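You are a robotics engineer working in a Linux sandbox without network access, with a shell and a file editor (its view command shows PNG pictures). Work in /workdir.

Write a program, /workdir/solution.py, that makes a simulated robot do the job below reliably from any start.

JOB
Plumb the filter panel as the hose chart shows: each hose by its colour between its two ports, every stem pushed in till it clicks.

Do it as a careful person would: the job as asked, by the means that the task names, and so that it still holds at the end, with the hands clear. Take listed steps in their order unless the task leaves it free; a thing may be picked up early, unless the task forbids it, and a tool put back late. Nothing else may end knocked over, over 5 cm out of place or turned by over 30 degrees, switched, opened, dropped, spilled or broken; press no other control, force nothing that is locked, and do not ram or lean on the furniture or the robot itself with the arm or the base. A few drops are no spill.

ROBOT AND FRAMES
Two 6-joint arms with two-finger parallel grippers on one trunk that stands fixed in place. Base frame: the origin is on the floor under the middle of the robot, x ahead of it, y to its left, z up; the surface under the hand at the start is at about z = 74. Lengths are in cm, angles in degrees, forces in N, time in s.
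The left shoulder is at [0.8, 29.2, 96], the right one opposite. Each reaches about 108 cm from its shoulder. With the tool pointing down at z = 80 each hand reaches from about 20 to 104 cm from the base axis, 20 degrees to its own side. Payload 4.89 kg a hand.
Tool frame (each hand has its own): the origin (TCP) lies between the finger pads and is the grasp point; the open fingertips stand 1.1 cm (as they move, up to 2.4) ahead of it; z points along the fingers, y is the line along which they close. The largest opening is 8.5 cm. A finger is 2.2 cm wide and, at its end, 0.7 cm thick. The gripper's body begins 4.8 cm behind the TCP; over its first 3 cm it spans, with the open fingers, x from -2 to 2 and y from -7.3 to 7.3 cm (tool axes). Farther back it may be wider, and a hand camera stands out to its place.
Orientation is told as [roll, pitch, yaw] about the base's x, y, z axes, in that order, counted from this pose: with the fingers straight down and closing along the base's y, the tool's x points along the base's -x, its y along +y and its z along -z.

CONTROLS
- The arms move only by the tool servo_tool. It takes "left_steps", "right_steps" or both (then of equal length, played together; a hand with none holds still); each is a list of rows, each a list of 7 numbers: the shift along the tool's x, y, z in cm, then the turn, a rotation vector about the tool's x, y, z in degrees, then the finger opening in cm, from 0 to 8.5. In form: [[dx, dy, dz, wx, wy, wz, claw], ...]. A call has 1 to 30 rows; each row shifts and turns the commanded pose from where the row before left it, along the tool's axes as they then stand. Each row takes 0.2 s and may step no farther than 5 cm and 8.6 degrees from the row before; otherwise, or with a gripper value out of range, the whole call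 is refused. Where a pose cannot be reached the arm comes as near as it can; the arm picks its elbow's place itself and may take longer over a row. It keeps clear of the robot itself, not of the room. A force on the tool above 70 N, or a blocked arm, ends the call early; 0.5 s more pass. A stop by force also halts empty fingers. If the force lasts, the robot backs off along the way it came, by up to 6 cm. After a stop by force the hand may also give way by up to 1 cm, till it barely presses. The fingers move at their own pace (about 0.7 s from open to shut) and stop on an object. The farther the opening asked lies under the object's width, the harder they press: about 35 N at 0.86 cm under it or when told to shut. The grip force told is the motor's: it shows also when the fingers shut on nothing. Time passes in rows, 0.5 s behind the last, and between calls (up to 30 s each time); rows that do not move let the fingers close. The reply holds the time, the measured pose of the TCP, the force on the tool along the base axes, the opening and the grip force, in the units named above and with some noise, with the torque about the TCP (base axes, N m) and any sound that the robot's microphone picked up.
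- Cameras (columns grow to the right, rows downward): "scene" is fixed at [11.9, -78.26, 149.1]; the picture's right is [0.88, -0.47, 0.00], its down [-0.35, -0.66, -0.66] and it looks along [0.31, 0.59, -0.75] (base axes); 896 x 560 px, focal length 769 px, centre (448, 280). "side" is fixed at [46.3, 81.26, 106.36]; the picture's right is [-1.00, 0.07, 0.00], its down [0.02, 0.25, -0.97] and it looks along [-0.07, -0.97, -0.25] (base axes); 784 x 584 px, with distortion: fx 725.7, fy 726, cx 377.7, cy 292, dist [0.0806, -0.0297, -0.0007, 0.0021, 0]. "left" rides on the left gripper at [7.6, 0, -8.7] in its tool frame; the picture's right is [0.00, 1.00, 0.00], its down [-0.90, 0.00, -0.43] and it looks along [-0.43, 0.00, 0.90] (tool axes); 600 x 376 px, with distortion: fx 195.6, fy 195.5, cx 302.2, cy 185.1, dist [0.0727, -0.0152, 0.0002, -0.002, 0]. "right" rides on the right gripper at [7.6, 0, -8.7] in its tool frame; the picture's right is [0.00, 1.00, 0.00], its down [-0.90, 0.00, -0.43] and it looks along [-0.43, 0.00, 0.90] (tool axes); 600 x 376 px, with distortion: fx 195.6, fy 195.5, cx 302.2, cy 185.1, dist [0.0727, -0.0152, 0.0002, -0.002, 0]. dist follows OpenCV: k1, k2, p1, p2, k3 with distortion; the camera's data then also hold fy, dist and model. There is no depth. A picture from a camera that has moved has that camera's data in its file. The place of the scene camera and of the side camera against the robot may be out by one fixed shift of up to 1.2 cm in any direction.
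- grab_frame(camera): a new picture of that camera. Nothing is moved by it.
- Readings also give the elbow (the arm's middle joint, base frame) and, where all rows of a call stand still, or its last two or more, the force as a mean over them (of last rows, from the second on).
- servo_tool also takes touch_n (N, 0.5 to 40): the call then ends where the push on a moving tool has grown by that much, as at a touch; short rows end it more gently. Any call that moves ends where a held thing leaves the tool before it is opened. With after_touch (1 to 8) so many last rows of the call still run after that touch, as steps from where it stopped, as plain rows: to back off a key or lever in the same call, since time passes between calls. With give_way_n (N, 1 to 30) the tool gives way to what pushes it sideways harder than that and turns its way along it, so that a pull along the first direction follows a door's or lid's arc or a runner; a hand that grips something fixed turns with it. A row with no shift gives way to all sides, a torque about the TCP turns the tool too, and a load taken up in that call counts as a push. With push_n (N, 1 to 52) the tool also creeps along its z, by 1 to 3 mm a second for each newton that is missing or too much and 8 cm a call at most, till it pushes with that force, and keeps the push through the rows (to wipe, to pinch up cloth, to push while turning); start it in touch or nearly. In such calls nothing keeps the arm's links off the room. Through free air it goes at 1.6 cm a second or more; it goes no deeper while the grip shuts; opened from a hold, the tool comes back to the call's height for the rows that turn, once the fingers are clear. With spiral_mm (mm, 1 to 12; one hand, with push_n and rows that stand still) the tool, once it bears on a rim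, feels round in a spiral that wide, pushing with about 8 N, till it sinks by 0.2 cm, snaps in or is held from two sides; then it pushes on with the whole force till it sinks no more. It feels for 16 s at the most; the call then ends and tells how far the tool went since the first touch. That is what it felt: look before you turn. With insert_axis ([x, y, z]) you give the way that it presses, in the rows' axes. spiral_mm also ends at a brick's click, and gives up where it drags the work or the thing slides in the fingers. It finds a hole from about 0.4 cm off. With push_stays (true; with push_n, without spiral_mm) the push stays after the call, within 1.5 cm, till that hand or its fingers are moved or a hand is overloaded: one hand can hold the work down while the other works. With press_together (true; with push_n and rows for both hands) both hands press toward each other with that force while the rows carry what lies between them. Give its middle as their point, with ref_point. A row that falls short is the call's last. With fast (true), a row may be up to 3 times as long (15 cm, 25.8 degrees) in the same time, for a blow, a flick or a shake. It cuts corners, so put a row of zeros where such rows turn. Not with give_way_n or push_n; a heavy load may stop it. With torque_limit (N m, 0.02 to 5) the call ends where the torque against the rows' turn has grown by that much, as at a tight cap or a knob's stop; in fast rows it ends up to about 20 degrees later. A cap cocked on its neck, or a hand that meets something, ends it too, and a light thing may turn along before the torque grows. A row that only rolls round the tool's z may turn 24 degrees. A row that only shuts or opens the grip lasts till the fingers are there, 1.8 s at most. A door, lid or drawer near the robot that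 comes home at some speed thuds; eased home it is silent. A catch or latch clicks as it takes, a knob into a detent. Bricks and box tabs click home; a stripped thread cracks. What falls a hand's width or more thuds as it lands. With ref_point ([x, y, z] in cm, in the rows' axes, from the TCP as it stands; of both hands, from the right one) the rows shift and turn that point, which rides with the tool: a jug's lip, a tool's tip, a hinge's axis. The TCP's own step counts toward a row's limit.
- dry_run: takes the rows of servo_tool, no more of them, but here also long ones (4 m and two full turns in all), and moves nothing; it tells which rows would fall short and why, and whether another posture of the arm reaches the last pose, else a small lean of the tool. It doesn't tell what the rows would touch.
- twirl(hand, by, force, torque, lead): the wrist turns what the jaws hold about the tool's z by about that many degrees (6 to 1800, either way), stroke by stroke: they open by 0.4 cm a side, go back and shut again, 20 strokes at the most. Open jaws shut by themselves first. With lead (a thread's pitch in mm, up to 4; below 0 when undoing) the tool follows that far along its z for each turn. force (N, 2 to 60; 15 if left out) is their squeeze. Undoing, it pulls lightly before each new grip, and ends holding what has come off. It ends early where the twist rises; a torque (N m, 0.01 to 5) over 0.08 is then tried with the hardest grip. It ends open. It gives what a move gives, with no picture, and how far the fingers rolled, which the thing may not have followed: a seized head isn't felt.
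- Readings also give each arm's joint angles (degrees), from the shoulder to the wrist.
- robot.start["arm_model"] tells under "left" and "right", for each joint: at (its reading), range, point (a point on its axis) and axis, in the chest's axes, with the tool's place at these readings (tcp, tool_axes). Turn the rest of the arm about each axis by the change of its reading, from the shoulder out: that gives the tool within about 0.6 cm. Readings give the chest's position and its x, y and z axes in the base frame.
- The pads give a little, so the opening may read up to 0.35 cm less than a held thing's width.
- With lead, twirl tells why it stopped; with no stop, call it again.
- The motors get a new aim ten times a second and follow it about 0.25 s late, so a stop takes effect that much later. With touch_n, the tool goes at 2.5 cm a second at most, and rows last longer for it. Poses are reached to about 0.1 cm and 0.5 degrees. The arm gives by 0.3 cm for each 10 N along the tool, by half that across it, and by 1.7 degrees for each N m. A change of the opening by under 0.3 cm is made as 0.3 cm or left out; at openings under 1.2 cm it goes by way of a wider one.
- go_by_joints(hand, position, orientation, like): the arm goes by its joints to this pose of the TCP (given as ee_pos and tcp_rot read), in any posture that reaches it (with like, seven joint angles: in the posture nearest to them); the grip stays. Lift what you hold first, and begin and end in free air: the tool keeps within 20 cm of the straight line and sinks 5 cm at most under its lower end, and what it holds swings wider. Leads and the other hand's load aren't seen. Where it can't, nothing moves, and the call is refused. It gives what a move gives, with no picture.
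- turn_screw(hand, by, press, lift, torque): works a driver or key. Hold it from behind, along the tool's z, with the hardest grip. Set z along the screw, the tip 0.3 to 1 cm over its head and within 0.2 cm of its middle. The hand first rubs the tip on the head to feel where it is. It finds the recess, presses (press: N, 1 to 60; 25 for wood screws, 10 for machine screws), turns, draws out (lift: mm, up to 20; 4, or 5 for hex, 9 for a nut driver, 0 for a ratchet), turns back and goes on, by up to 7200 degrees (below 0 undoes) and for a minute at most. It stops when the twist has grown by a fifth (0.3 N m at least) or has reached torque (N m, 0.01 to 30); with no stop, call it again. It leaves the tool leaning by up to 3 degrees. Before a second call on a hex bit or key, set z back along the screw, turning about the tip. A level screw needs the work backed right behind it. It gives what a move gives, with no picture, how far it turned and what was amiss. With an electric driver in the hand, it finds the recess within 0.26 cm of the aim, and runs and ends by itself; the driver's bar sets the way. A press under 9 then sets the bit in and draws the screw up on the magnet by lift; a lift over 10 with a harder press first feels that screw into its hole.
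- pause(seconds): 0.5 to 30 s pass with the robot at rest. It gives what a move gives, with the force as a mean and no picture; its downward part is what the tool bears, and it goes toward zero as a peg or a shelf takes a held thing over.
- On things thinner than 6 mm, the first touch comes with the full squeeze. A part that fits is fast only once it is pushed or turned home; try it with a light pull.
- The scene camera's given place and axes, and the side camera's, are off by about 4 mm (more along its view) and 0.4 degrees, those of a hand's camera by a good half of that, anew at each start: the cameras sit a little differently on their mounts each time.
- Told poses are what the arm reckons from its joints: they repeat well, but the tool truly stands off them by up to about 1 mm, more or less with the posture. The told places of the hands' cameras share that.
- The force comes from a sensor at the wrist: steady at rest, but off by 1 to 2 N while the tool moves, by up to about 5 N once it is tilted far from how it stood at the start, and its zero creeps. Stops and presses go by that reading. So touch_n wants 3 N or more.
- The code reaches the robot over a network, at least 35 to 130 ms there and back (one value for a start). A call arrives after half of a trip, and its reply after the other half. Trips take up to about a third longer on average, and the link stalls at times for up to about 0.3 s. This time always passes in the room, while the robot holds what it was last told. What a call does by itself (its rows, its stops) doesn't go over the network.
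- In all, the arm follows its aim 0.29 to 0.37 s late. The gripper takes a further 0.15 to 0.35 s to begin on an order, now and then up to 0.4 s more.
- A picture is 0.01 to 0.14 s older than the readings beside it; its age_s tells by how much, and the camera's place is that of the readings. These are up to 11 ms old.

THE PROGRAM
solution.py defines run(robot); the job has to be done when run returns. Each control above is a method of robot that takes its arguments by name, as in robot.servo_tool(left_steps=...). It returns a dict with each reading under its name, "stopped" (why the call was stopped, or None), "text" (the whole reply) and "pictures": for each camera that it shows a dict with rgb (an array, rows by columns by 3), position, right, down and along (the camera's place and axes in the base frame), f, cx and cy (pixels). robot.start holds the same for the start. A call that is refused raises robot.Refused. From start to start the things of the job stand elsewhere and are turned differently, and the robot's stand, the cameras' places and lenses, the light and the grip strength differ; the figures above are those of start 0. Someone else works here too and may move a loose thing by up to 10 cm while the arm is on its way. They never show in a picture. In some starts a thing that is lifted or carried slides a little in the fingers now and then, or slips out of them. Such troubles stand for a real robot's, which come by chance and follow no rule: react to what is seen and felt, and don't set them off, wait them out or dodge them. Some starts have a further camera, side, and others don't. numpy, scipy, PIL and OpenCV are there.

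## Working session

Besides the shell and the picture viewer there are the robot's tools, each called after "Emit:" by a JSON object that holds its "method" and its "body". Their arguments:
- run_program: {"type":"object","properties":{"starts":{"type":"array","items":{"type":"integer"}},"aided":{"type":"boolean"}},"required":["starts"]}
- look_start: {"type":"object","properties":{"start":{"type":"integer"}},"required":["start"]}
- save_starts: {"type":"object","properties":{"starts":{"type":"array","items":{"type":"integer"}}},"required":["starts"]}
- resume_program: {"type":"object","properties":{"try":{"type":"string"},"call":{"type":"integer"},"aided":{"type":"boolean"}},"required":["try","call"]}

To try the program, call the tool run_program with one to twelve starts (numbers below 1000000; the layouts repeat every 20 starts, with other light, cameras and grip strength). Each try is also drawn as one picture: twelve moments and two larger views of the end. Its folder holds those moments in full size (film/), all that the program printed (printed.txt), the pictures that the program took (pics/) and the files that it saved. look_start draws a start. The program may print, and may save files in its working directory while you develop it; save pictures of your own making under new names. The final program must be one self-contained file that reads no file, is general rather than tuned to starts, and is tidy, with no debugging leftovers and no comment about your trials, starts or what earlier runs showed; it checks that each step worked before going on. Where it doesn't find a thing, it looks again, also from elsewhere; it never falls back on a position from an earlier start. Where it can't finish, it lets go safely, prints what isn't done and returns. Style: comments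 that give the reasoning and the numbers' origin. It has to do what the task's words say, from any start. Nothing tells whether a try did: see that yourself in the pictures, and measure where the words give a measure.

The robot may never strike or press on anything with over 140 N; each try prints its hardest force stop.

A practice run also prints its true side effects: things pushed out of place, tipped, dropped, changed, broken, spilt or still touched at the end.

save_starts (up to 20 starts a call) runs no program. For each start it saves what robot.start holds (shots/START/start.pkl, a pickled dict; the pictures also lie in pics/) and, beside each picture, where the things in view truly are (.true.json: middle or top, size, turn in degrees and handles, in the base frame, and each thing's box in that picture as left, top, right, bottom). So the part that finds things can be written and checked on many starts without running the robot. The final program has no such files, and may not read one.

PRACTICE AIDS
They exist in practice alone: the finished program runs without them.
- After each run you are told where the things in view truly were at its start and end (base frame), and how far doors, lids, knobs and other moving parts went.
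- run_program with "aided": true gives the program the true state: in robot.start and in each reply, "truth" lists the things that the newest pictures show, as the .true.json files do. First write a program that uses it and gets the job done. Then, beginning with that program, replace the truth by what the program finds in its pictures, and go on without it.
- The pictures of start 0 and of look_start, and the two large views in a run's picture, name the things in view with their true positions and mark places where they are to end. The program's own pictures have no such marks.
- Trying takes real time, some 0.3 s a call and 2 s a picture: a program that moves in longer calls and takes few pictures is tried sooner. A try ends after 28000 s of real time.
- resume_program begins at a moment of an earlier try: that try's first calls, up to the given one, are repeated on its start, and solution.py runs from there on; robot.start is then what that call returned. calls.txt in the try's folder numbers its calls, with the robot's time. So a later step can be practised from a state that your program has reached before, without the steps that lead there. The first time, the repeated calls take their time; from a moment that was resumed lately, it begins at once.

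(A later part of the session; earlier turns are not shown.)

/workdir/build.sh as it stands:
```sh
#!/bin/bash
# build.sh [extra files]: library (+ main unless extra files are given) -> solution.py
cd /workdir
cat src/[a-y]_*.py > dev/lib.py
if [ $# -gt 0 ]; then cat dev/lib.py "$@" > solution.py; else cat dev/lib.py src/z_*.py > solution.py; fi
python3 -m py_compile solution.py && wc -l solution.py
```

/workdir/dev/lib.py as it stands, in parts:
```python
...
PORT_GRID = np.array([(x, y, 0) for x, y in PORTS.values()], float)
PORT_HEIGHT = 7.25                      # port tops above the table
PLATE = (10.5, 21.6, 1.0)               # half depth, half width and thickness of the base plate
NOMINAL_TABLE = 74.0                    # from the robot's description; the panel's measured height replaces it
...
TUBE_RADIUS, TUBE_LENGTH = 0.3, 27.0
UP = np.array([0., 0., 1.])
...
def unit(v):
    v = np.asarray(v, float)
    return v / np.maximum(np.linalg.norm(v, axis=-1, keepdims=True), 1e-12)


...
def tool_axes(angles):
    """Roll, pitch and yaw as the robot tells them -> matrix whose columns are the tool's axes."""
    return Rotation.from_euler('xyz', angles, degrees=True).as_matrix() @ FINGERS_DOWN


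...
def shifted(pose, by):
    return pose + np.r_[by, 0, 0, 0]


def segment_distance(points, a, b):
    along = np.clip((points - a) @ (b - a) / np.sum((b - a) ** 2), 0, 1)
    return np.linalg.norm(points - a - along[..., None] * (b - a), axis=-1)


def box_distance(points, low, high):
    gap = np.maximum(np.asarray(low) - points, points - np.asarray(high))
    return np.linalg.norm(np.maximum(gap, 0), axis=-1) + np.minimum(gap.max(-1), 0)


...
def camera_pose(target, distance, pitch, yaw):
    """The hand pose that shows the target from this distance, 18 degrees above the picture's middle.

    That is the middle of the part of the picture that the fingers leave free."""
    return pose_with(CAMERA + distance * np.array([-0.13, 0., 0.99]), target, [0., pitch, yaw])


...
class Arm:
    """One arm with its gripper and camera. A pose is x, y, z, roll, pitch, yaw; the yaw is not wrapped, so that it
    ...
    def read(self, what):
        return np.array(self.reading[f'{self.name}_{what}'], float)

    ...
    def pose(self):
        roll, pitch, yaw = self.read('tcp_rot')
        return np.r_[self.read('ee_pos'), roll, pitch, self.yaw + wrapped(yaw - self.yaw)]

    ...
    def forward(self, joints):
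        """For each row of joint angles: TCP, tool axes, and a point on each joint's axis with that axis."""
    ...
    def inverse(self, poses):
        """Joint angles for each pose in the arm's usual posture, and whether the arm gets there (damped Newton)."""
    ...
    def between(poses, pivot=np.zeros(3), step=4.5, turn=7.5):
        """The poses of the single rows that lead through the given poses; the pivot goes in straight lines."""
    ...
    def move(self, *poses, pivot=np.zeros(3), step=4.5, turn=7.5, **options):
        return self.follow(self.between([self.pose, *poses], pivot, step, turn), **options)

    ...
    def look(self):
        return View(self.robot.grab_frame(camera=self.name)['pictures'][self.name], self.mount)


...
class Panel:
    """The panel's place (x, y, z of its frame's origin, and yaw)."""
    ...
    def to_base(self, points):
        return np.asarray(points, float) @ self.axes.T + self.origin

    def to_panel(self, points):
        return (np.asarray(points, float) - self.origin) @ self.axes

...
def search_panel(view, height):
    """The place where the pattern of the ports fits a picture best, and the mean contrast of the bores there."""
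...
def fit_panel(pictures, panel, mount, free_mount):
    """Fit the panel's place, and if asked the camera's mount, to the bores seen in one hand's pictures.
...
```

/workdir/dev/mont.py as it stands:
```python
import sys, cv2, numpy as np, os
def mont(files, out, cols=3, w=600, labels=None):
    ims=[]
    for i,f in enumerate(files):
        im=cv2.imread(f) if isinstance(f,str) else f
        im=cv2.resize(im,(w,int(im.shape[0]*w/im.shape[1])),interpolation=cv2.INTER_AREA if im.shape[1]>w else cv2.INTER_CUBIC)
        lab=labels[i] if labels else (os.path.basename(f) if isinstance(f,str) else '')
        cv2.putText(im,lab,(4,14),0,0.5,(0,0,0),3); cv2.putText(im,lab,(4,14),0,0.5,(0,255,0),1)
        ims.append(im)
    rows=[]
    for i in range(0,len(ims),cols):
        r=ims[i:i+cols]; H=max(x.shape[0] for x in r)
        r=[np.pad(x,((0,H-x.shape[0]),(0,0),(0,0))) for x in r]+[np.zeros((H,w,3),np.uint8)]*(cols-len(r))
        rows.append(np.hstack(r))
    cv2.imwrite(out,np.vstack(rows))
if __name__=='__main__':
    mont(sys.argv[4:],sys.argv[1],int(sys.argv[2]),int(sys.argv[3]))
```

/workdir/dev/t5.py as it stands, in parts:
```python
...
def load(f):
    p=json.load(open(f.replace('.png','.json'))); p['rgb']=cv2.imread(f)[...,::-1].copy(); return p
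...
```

Emit:
{"method": "run_program", "body": {"starts": [1,4,7], "aided": true}}

```text
start 1: the program ran to its end; ended at 64 s after 36 calls; force stops 0; side effects: none; picture: runs/010_start1/film.png
truly, at the start (base frame, cm): red hose middle [29.6, 20.4, 74.4]; red hose plug middle [32.9, 11.8, 74.7], turned -146.0 degrees; red hose plug middle [36.2, 14.0, 74.7], turned -148.0 degrees; yellow hose middle [45.7, 34.2, 74.4]; yellow hose plug middle [42.4, 25.7, 74.7], turned 10.0 degrees; yellow hose plug middle [46.3, 25.1, 74.7], turned 163.0 degrees; yellow hose middle [56.3, 35.6, 75.1]; yellow hose plug middle [47.7, 32.7, 75.3], turned -74.0 degrees; yellow hose plug middle [49.2, 29.9, 74.7], turned -64.0 degrees; yellow hose middle [59.5, 36.6, 74.7]; yellow hose plug middle [66.7, 32.0, 75.0], turned 35.0 degrees; yellow hose plug middle [65.3, 30.2, 74.7], turned 35.0 degrees; blue hose middle [41.4, -40.3, 74.4]; blue hose plug middle [38.2, -31.7, 74.7], turned 16.0 degrees; blue hose plug middle [42.1, -31.1, 74.7], turned 75.0 degrees; blue hose middle [48.2, -42.0, 74.4]
truly, at the end (base frame, cm): red hose middle [29.6, 20.4, 74.4]; red hose plug middle [32.9, 11.8, 74.7], turned -146.0 degrees; red hose plug middle [36.2, 14.0, 74.7], turned -148.0 degrees; yellow hose middle [45.7, 34.2, 74.4]; yellow hose plug middle [42.4, 25.7, 74.7], turned 10.0 degrees; yellow hose plug middle [46.3, 25.1, 74.7], turned 163.0 degrees; yellow hose middle [56.3, 35.6, 75.1]; yellow hose plug middle [47.7, 32.7, 75.3], turned -74.0 degrees; yellow hose plug middle [49.2, 29.9, 74.7], turned -64.0 degrees; yellow hose middle [59.5, 36.6, 74.7]; yellow hose plug middle [66.7, 32.0, 75.0], turned 35.0 degrees; yellow hose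 plug middle [65.3, 30.2, 74.7], turned 35.0 degrees; blue hose middle [41.4, -40.3, 74.4]; blue hose plug middle [38.2, -31.7, 74.7], turned 16.0 degrees; blue hose plug middle [42.1, -31.1, 74.7], turned 75.0 degrees; blue hose middle [48.2, -42.0, 74.4]
search [53.2 -4.6 81.2 -8. ] 0.3
left [53.39 -4.56 81.37 -7.73] [-0.07  0.22  0.07] [-0.1  -0.22  0.03] 27 0.16
right [53.36 -4.64 81.23 -8.15] [0.03 0.09 0.1 ] [ 0.02 -0.06  0.02] 26 0.08

start 4: the program ran to its end; ended at 65 s after 36 calls; force stops 0; side effects: none; picture: runs/010_start4/film.png
truly, at the start (base frame, cm): red hose middle [40.9, 27.9, 74.4]; red hose plug middle [45.4, 19.9, 74.7], turned 47.0 degrees; red hose plug middle [48.0, 22.3, 74.7], turned -146.0 degrees; yellow hose middle [65.9, 20.2, 75.1]; yellow hose plug middle [60.8, 12.0, 76.2], turned -178.0 degrees; yellow hose plug middle [56.2, 18.8, 74.7], turned 105.0 degrees; yellow hose middle [68.6, 32.5, 74.4]; yellow hose plug middle [62.6, 25.8, 74.7], turned 147.0 degrees; yellow hose plug middle [65.0, 24.2, 74.7], turned -38.0 degrees; yellow hose middle [81.9, 28.5, 74.5]; yellow hose plug middle [80.6, 18.6, 74.8], turned -107.0 degrees; yellow hose plug middle [73.0, 24.0, 74.8], turned -138.0 degrees; blue hose middle [52.0, -42.4, 74.4]; blue hose plug middle [45.3, -36.3, 74.7], turned 34.0 degrees; blue hose plug middle [48.7, -33.7, 74.7], turned 35.0 degrees; blue hose middle [58.6, -42.4, 74.6]
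truly, at the end (base frame, cm): red hose middle [40.9, 27.9, 74.4]; red hose plug middle [45.4, 19.9, 74.7], turned 47.0 degrees; red hose plug middle [48.0, 22.3, 74.7], turned -146.0 degrees; yellow hose middle [65.9, 20.2, 75.1]; yellow hose plug middle [60.8, 12.0, 76.2], turned -178.0 degrees; yellow hose plug middle [56.2, 18.8, 74.7], turned 105.0 degrees; yellow hose middle [68.6, 32.5, 74.4]; yellow hose plug middle [62.6, 25.8, 74.7], turned 147.0 degrees; yellow hose plug middle [65.0, 24.2, 74.7], turned -38.0 degrees; yellow hose middle [81.9, 28.5, 74.5]; yellow hose plug middle [80.6, 18.6, 74.8], turned -107.0 degrees; yellow hose plug middle [73.0, 24.0, 74.8], turned -138.0 degrees; blue hose middle [52.0, -42.4, 74.4]; blue hose plug middle [45.3, -36.3, 74.7], turned 34.0 degrees; blue hose plug middle [48.7, -33.7, 74.7], turned 35.0 degrees; blue hose middle [58.6, -42.4, 74.6]
search [57.6 -4.4 81.2 -9. ] 0.31
left [57.67 -4.47 81.11 -8.78] [-0.14  0.14  0.08] [-0.2  -0.11  0.11] 30 0.17
odd None [ -1.5   6.5 -41.2 -34.3  -0.9   0.8] [-0.44 -2.22 18.83  0.   -0.9  -2.6 ]
right [57.6  -4.46 81.19 -8.91] [ 0.08  0.14 -0.42] [ 0.04 -0.03 -0.03] 32 0.25

start 7: the program ran to its end; ended at 56 s after 32 calls; force stops 0; side effects: none; picture: runs/010_start7/film.png
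truly, at the start (base frame, cm): red hose middle [48.7, 50.1, 74.4]; red hose plug middle [51.0, 41.3, 74.7], turned 38.0 degrees; red hose plug middle [54.6, 43.1, 74.7], turned 175.0 degrees; yellow hose middle [55.8, 38.3, 74.4]; yellow hose plug middle [51.1, 30.3, 74.7], turned 7.0 degrees; yellow hose plug middle [55.0, 30.7, 74.7], turned -175.0 degrees; yellow hose middle [67.5, 50.0, 74.4]; yellow hose plug middle [65.7, 41.1, 74.7], turned 7.0 degrees; yellow hose plug middle [69.7, 41.2, 74.7], turned 176.0 degrees; yellow hose middle [77.4, 49.8, 74.4]; yellow hose plug middle [78.3, 40.7, 74.7], turned 24.0 degrees; yellow hose plug middle [82.1, 42.0, 74.7], turned -167.0 degrees; blue hose middle [54.7, -20.4, 74.4]; blue hose plug middle [52.5, -11.5, 74.7], turned 20.0 degrees; blue hose plug middle [56.5, -11.4, 74.7], turned 152.0 degrees; blue hose middle [62.2, -25.1, 74.4]
truly, at the end (base frame, cm): red hose middle [48.7, 50.1, 74.4]; red hose plug middle [51.0, 41.3, 74.7], turned 38.0 degrees; red hose plug middle [54.6, 43.1, 74.7], turned 175.0 degrees; yellow hose middle [55.8, 38.3, 74.4]; yellow hose plug middle [51.1, 30.3, 74.7], turned 7.0 degrees; yellow hose plug middle [55.0, 30.7, 74.7], turned -175.0 degrees; yellow hose middle [67.5, 50.0, 74.4]; yellow hose plug middle [65.7, 41.1, 74.7], turned 7.0 degrees; yellow hose plug middle [69.7, 41.2, 74.7], turned 176.0 degrees; yellow hose middle [77.4, 49.8, 74.4]; yellow hose plug middle [78.3, 40.7, 74.7], turned 24.0 degrees; yellow hose plug middle [82.1, 42.0, 74.7], turned -167.0 degrees; blue hose middle [54.7, -20.4, 74.4]; blue hose plug middle [52.5, -11.5, 74.7], turned 20.0 degrees; blue hose plug middle [56.5, -11.4, 74.7], turned 152.0 degrees; blue hose middle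 [62.2, -25.1, 74.4]
search [69.4 11.2 81.2  0. ] 0.33
left [69.31 11.32 81.28 -0.3 ] [-0.03  0.01 -0.04] [-0.06 -0.09  0.05] 27 0.13
unreachable right [69. 26. 93.  0. 25. 90.] [[ 43.  80.  -8.  56. 107. -45.]]
unreachable right [75. 11. 96.  0.  5.  0.] [[28. 72.  0. 68. 88. 28.]]
right [ 6.928e+01  1.133e+01  8.113e+01 -1.000e-02] [-0.  0.  0.] [-0.03  0.01  0.  ] 7 0.05
```

```bash
cd /workdir; python3 dev/mont.py v/a.png 3 600 $(ls runs/010_start1/pics/*_left.png | head -10) $(ls runs/010_start1/pics/*_right.png | tail -5)
```

```text
(no output)
```

View /workdir/v/a.png

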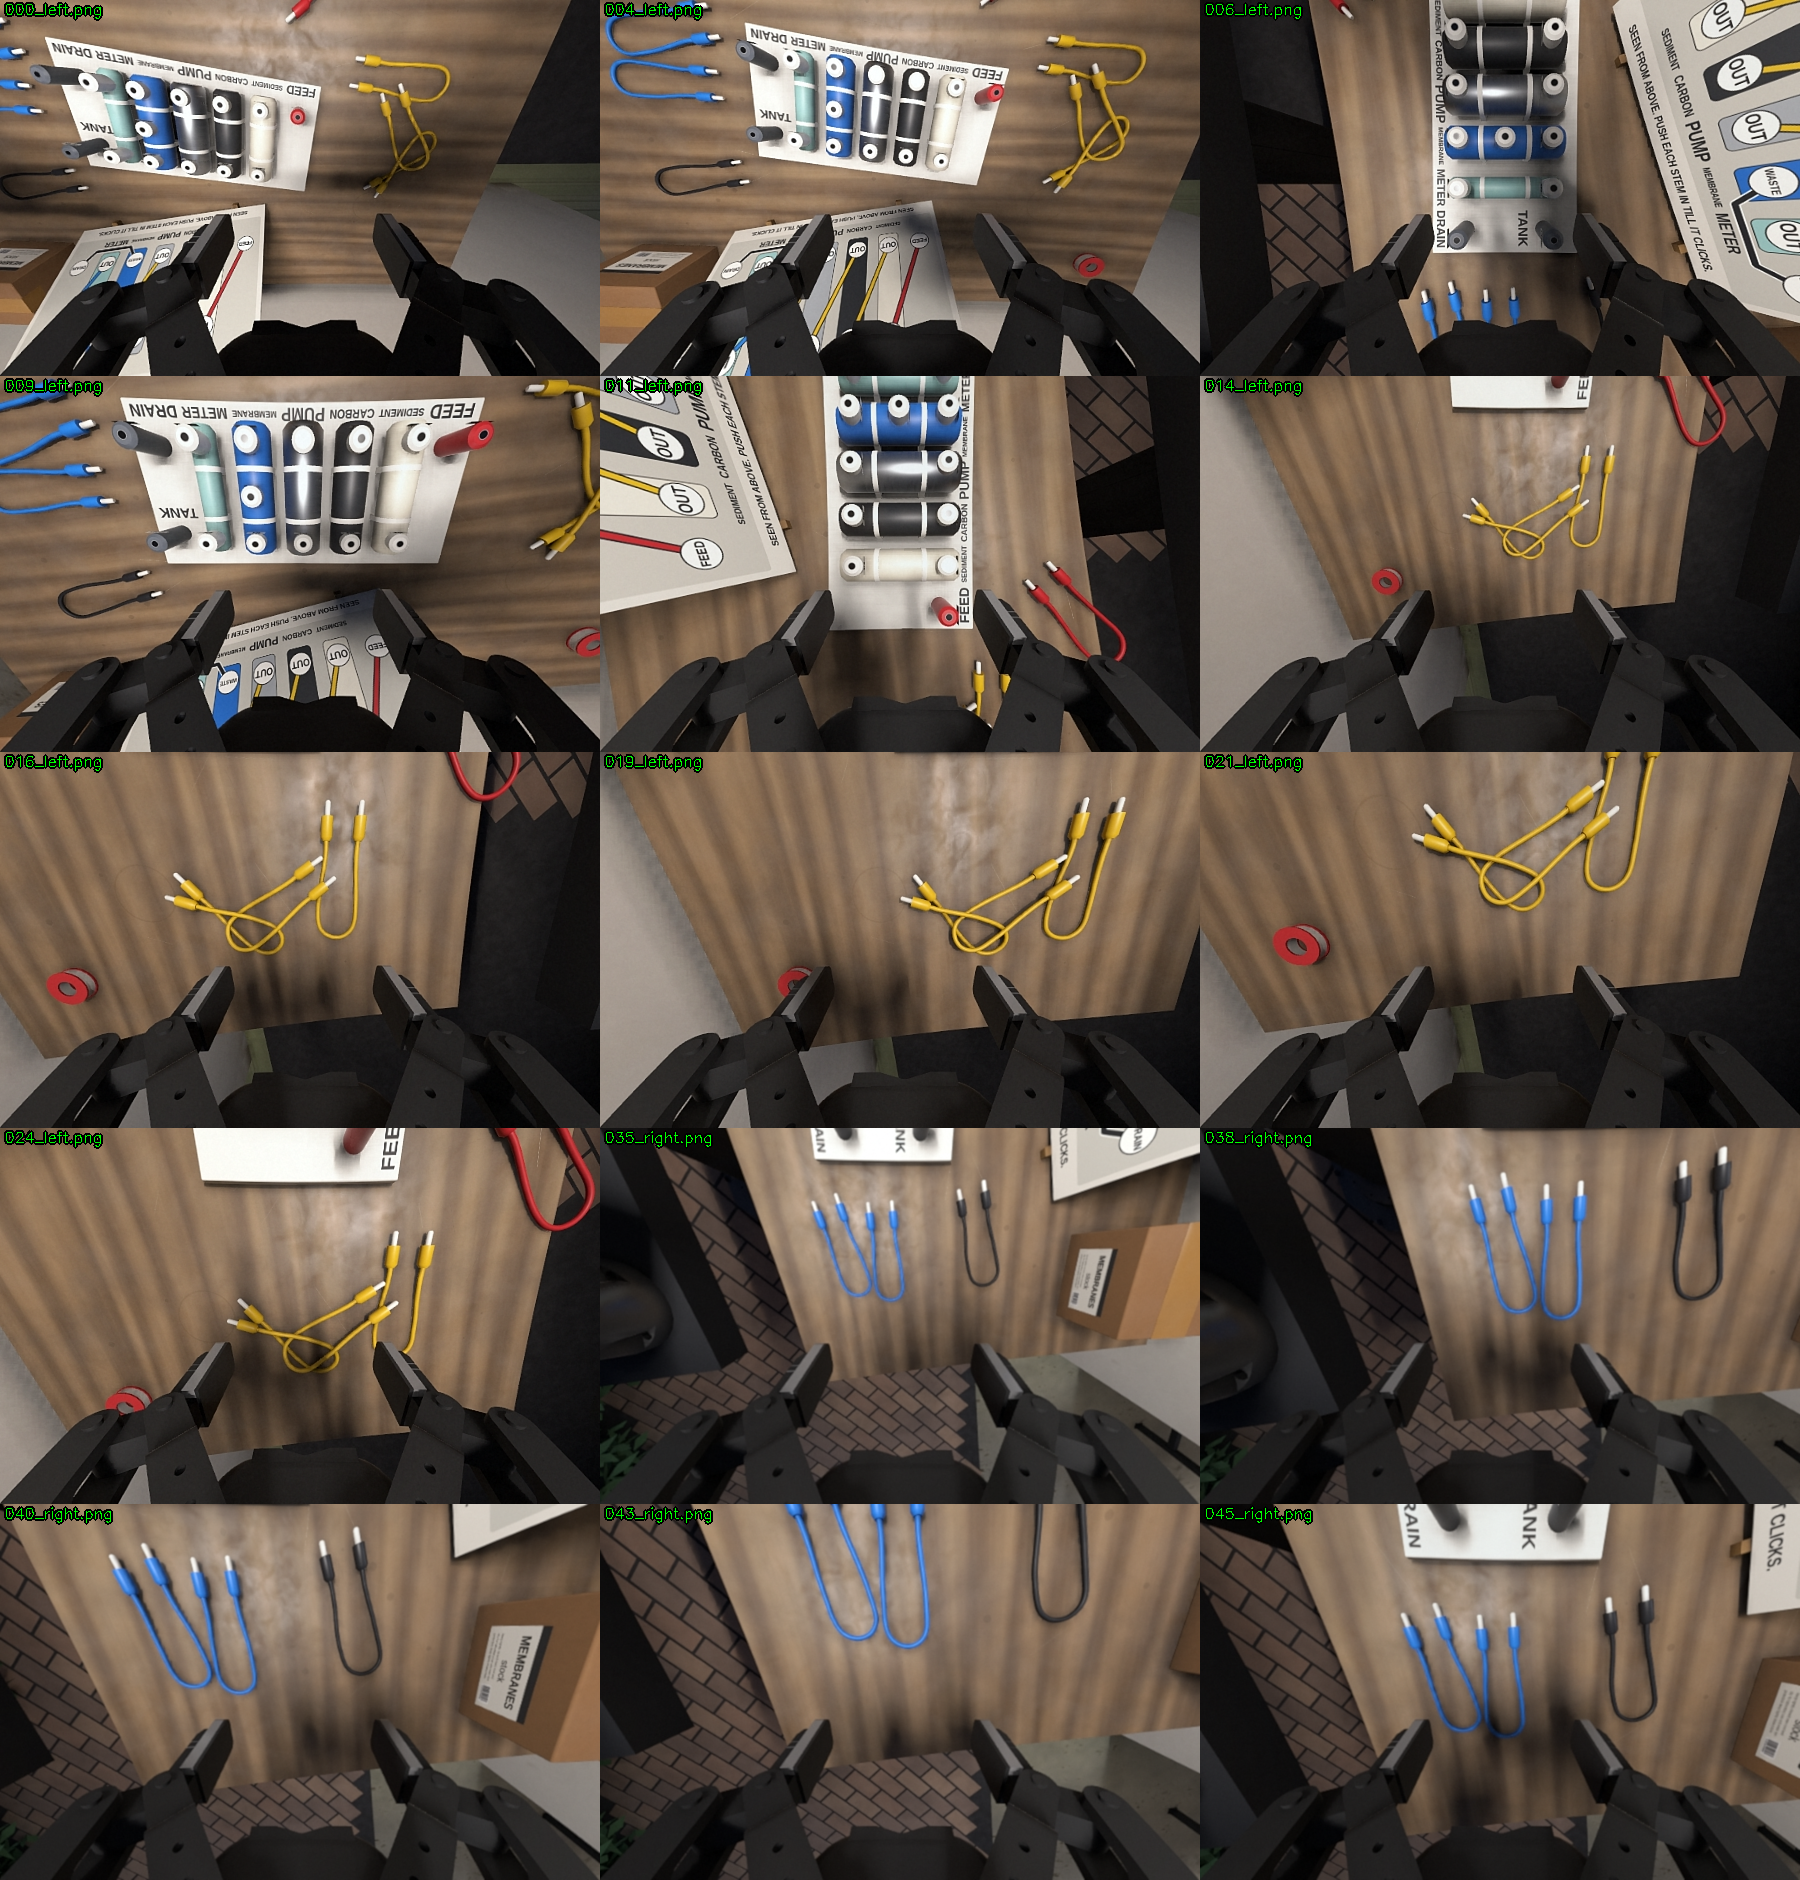

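```bash
cd /workdir/src
cat > e_room.py <<'EOF'

# ------------------------------------------------------------------------------------------- room for the hand to move
def gripper_spheres(opening):
    """The gripper as spheres (x, y, z, radius) in the tool frame, after the robot's description and its pictures."""
    half, tip = opening / 2, 2.4 - 1.3 * (opening / 8.5) ** 2
    side = [(x, half + 0.35, tip - back, 0.35) for x in (-0.75, 0.75) for back in (0.35, 1.4, 2.6)]
    side += [(0, half + 1.2, tip - 4.2, 1.2), (0, 0.6 * half + 3, -4, 1.4), (0, 0.2 * half + 4.9, -7, 1.6),
             (0, 0.5 * half + 1, -4.5, 2), (-4.3, 1, -9.7, 1.3), (-4.3, 1, -11.5, 1.3)]
    middle = [(0, 0, -7.5, 3), (0, 0, -12.5, 3.9), (0, 0, -16, 4), (0, 0, -20, 4.2), (8.1, 0, -10, 1.8), (5.5, 0, -11.5, 1.5)]
    return np.array(side + [(x, -y, z, r) for x, y, z, r in side] + middle)


def arch(a, b):
    """Points along a hose whose ends rise from a and b: a half circle on two straight legs."""
    radius = np.linalg.norm(b - a) / 2
    leg = max((TUBE_LENGTH - np.pi * radius) / 2, 0)
    t = np.linspace(0, np.pi, 21)[:, None]
    bow = (a + b) / 2 + (a - b) / 2 * np.cos(t) + UP * (leg + radius * np.sin(t))
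    return np.vstack([np.linspace(a, bow[0], 8), bow, np.linspace(bow[-1], b, 8)])


class Room:
    """What the hands must keep clear of."""

    def __init__(self):
        self.panel = None
        self.chart = None               # middle of its lower edge and yaw
        self.hoses = {}                 # name -> points along a hose that stands on the panel

    def distance(self, points):
        """From each point to the nearest obstacle."""
        table = self.panel.table if self.panel else NOMINAL_TABLE
        distance = np.minimum(points[..., 2] - table, box_distance(points, (-50, -60, 0), (16, 60, 81)))     # own stand
        if self.panel is None:
            return np.minimum(distance, points[..., 2] - table - 22)
        local = self.panel.to_panel(points)
        plate = np.array([PLATE[0], PLATE[1], PLATE[2] - PORT_HEIGHT])
        distance = np.minimum(distance, box_distance(local, plate * [-1, -1, 2], plate))
        distance = np.minimum(distance, box_distance(local, (19, -26, -9), (40, 26, 19)))
        near = np.all(np.abs(local) < [22, 34, 26], -1)
        local, nearest = local[near], distance[near]
        for y, height, radius in ((12, -3.9, 2.1), (6, -3.9, 2.1), (0, -3.9, 2.3), (-6, -3.9, 2.1), (-12, -4.6, 1.4)):
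            nearest = np.minimum(nearest, segment_distance(local, np.array([-5.8, y, height]), np.array([5.8, y, height])) - radius)
        posts = np.vstack([PORT_GRID - UP * depth for depth in np.arange(1, 6.1, 1)])
        nearest = np.minimum(nearest, cKDTree(posts).query(local)[0] - 1.15)
        if self.hoses:
            nearest = np.minimum(nearest, cKDTree(np.vstack(list(self.hoses.values()))).query(points[near])[0] - 0.5)
        distance[near] = nearest
        return distance

    def clearance(self, arm, poses, load=np.empty((0, 4)), opening=None):
        """For each pose, the least room round gripper, load, wrist and forearm; -99 where the arm cannot go."""
        poses = np.atleast_2d(poses)
        joints, reached = arm.inverse(poses)
        spheres = np.vstack([gripper_spheres(arm.opening if opening is None else opening), load])
        centres = poses[:, None, :3] + spheres[:, :3] @ tool_axes(poses[:, 3:]).transpose(0, 2, 1)
        links = arm.forward(joints)[2]
        links = np.concatenate([links[:, 3:], (links[:, 2:3] + 3 * links[:, 3:4]) / 4, (links[:, 2:3] + links[:, 3:4]) / 2], 1)
        room = self.distance(np.concatenate([centres, links], 1)) - np.r_[spheres[:, 3], np.full(links.shape[1], 6.5)]
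        return np.where(reached, room.min(1), -99.)

    def route(self, arm, goal, load=np.empty((0, 4)), pivot=np.zeros(3)):
        """Poses that lead to the goal: straight, or up, across and down, or by a stop nearer to the shoulder.

        Short routes win; each step with less than 3 cm of room costs extra. None if there is no way."""
        start = arm.pose
        routes = [[goal]]
        for height in [h for h in np.arange(84., 121, 6) if h > min(start[2], goal[2])]:
            rise, fall = (shifted(pose, UP * max(height - pose[2], 0)) for pose in (start, goal))
            stop = (rise + fall) / 2
            stop[:2] += 12 * unit([38, 20 * arm.side] - stop[:2])
            routes += [[rise, fall, goal], [rise, goal], [fall, goal], [rise, stop, fall, goal], [stop, goal]]
        paths = [arm.between([start, *route], pivot) for route in routes]
        room = self.clearance(arm, np.vstack([start, goal, *paths]), load)
        needed = min(1., room[1] - 0.2, room[0] - 0.2 if room[0] > -99 else 1.)
        rooms = np.split(room[2:], np.cumsum([len(path) for path in paths])[:-1])
        costs = [len(r) + 2 * np.sum(np.maximum(3 - r, 0) ** 2) if r.min() >= max(needed, -50) else np.inf for r in rooms]
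        return routes[int(np.argmin(costs))] if min(costs) < np.inf else None

EOF
cat > /workdir/dev/collect.py <<'EOF'

import pickle, time
def run(robot):
    L, R = Arm(robot, 'left'), Arm(robot, 'right'); room = Room()
    out = dict(start={k: v for k, v in robot.start.items()})
    def go(a, pose):
        if room.clearance(a, pose)[0] < 1.5: return False
        r = room.route(a, pose)
        if r is None: print('no route'); return False
        s = a.move(*r)
        e = a.read('joint angles')[a.used] - a.inverse(pose)[0][0]
        if s or np.abs(e).max() > 3: print('odd', s, e.round(1), (a.pose - pose).round(2))
        return True
    park = lambda a: go(a, np.array([42, a.side * 58, 112, 0, 0, 0.]))
    park(R)
    go(L, camera_pose(np.array([54, 0, 81.]), 33, 8, 0))
    v = L.look(); out['first'] = v.picture
    panel, score = search_panel(v, 81.25); room.panel = panel
    for a in (L, R):
        pics = []
        for yaw in (-90, 0, 90)[::a.side]:
            c = [camera_pose(panel.to_base([0, y * a.side + yaw / 25, 0]), 24, p, panel.yaw + yaw) for y in (0, 5, 10, 15) for p in ((25, 5, -15) if yaw else (5, -15))]
            if any(go(a, p) for p in c): pics.append(a.look().picture)
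        pa, a.mount, n, rms = fit_panel(pics, panel, a.mount, True)
        print(a.name, len(pics), pa.place.round(2), n, round(rms, 2))
        out[a.name] = dict(cal=pics, place=pa.place, mount=a.mount, survey=[])
        for x, y, d in [(3, 31, 38), (-12, 30, 28), (12, 30, 28), (0, 40, 28), (0, 24, 28)]:
            if any(go(a, camera_pose(pa.to_base([x, a.side * y, -7]), d + e, 8, pa.yaw + 90 * a.side)) for e in (0, 4, 8, 12)): out[a.name]['survey'].append(a.look().picture)
        if a is L: park(L)
    pickle.dump(out, open('S.pkl', 'wb'))
EOF
cd /workdir; ./build.sh dev/collect.py; cd dev; python3 -c "
from lib import *
import pickle,time
class Rb: start=pickle.load(open('../shots/0/start.pkl','rb'))
a=Arm(Rb,'left'); r=Room()
t=time.time(); print(r.route(a,camera_pose(np.array([54, 0, 81.]), 33, 8, 0)),time.time()-t)
r.panel=Panel([44.6,-9.8,81.25,2.7])
t=time.time(); print(r.route(a,np.array([40,30,80,0,57,90.])),time.time()-t)
t=time.time(); print(r.route(a,camera_pose(r.panel.origin, 24, 25, -90)),time.time()-t)
"
```

```text
466 solution.py
[array([ 60.61376654,   0.        , 104.27606264,   0.        ,
         8.        ,   0.        ])] 0.009757280349731445
[array([40., 30., 80.,  0., 57., 90.])] 0.04265713691711426
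[array([ 44.6       , -20.22488991,  93.00566546,   0.        ,
        25.        , -90.        ])] 0.03745841979980469
```

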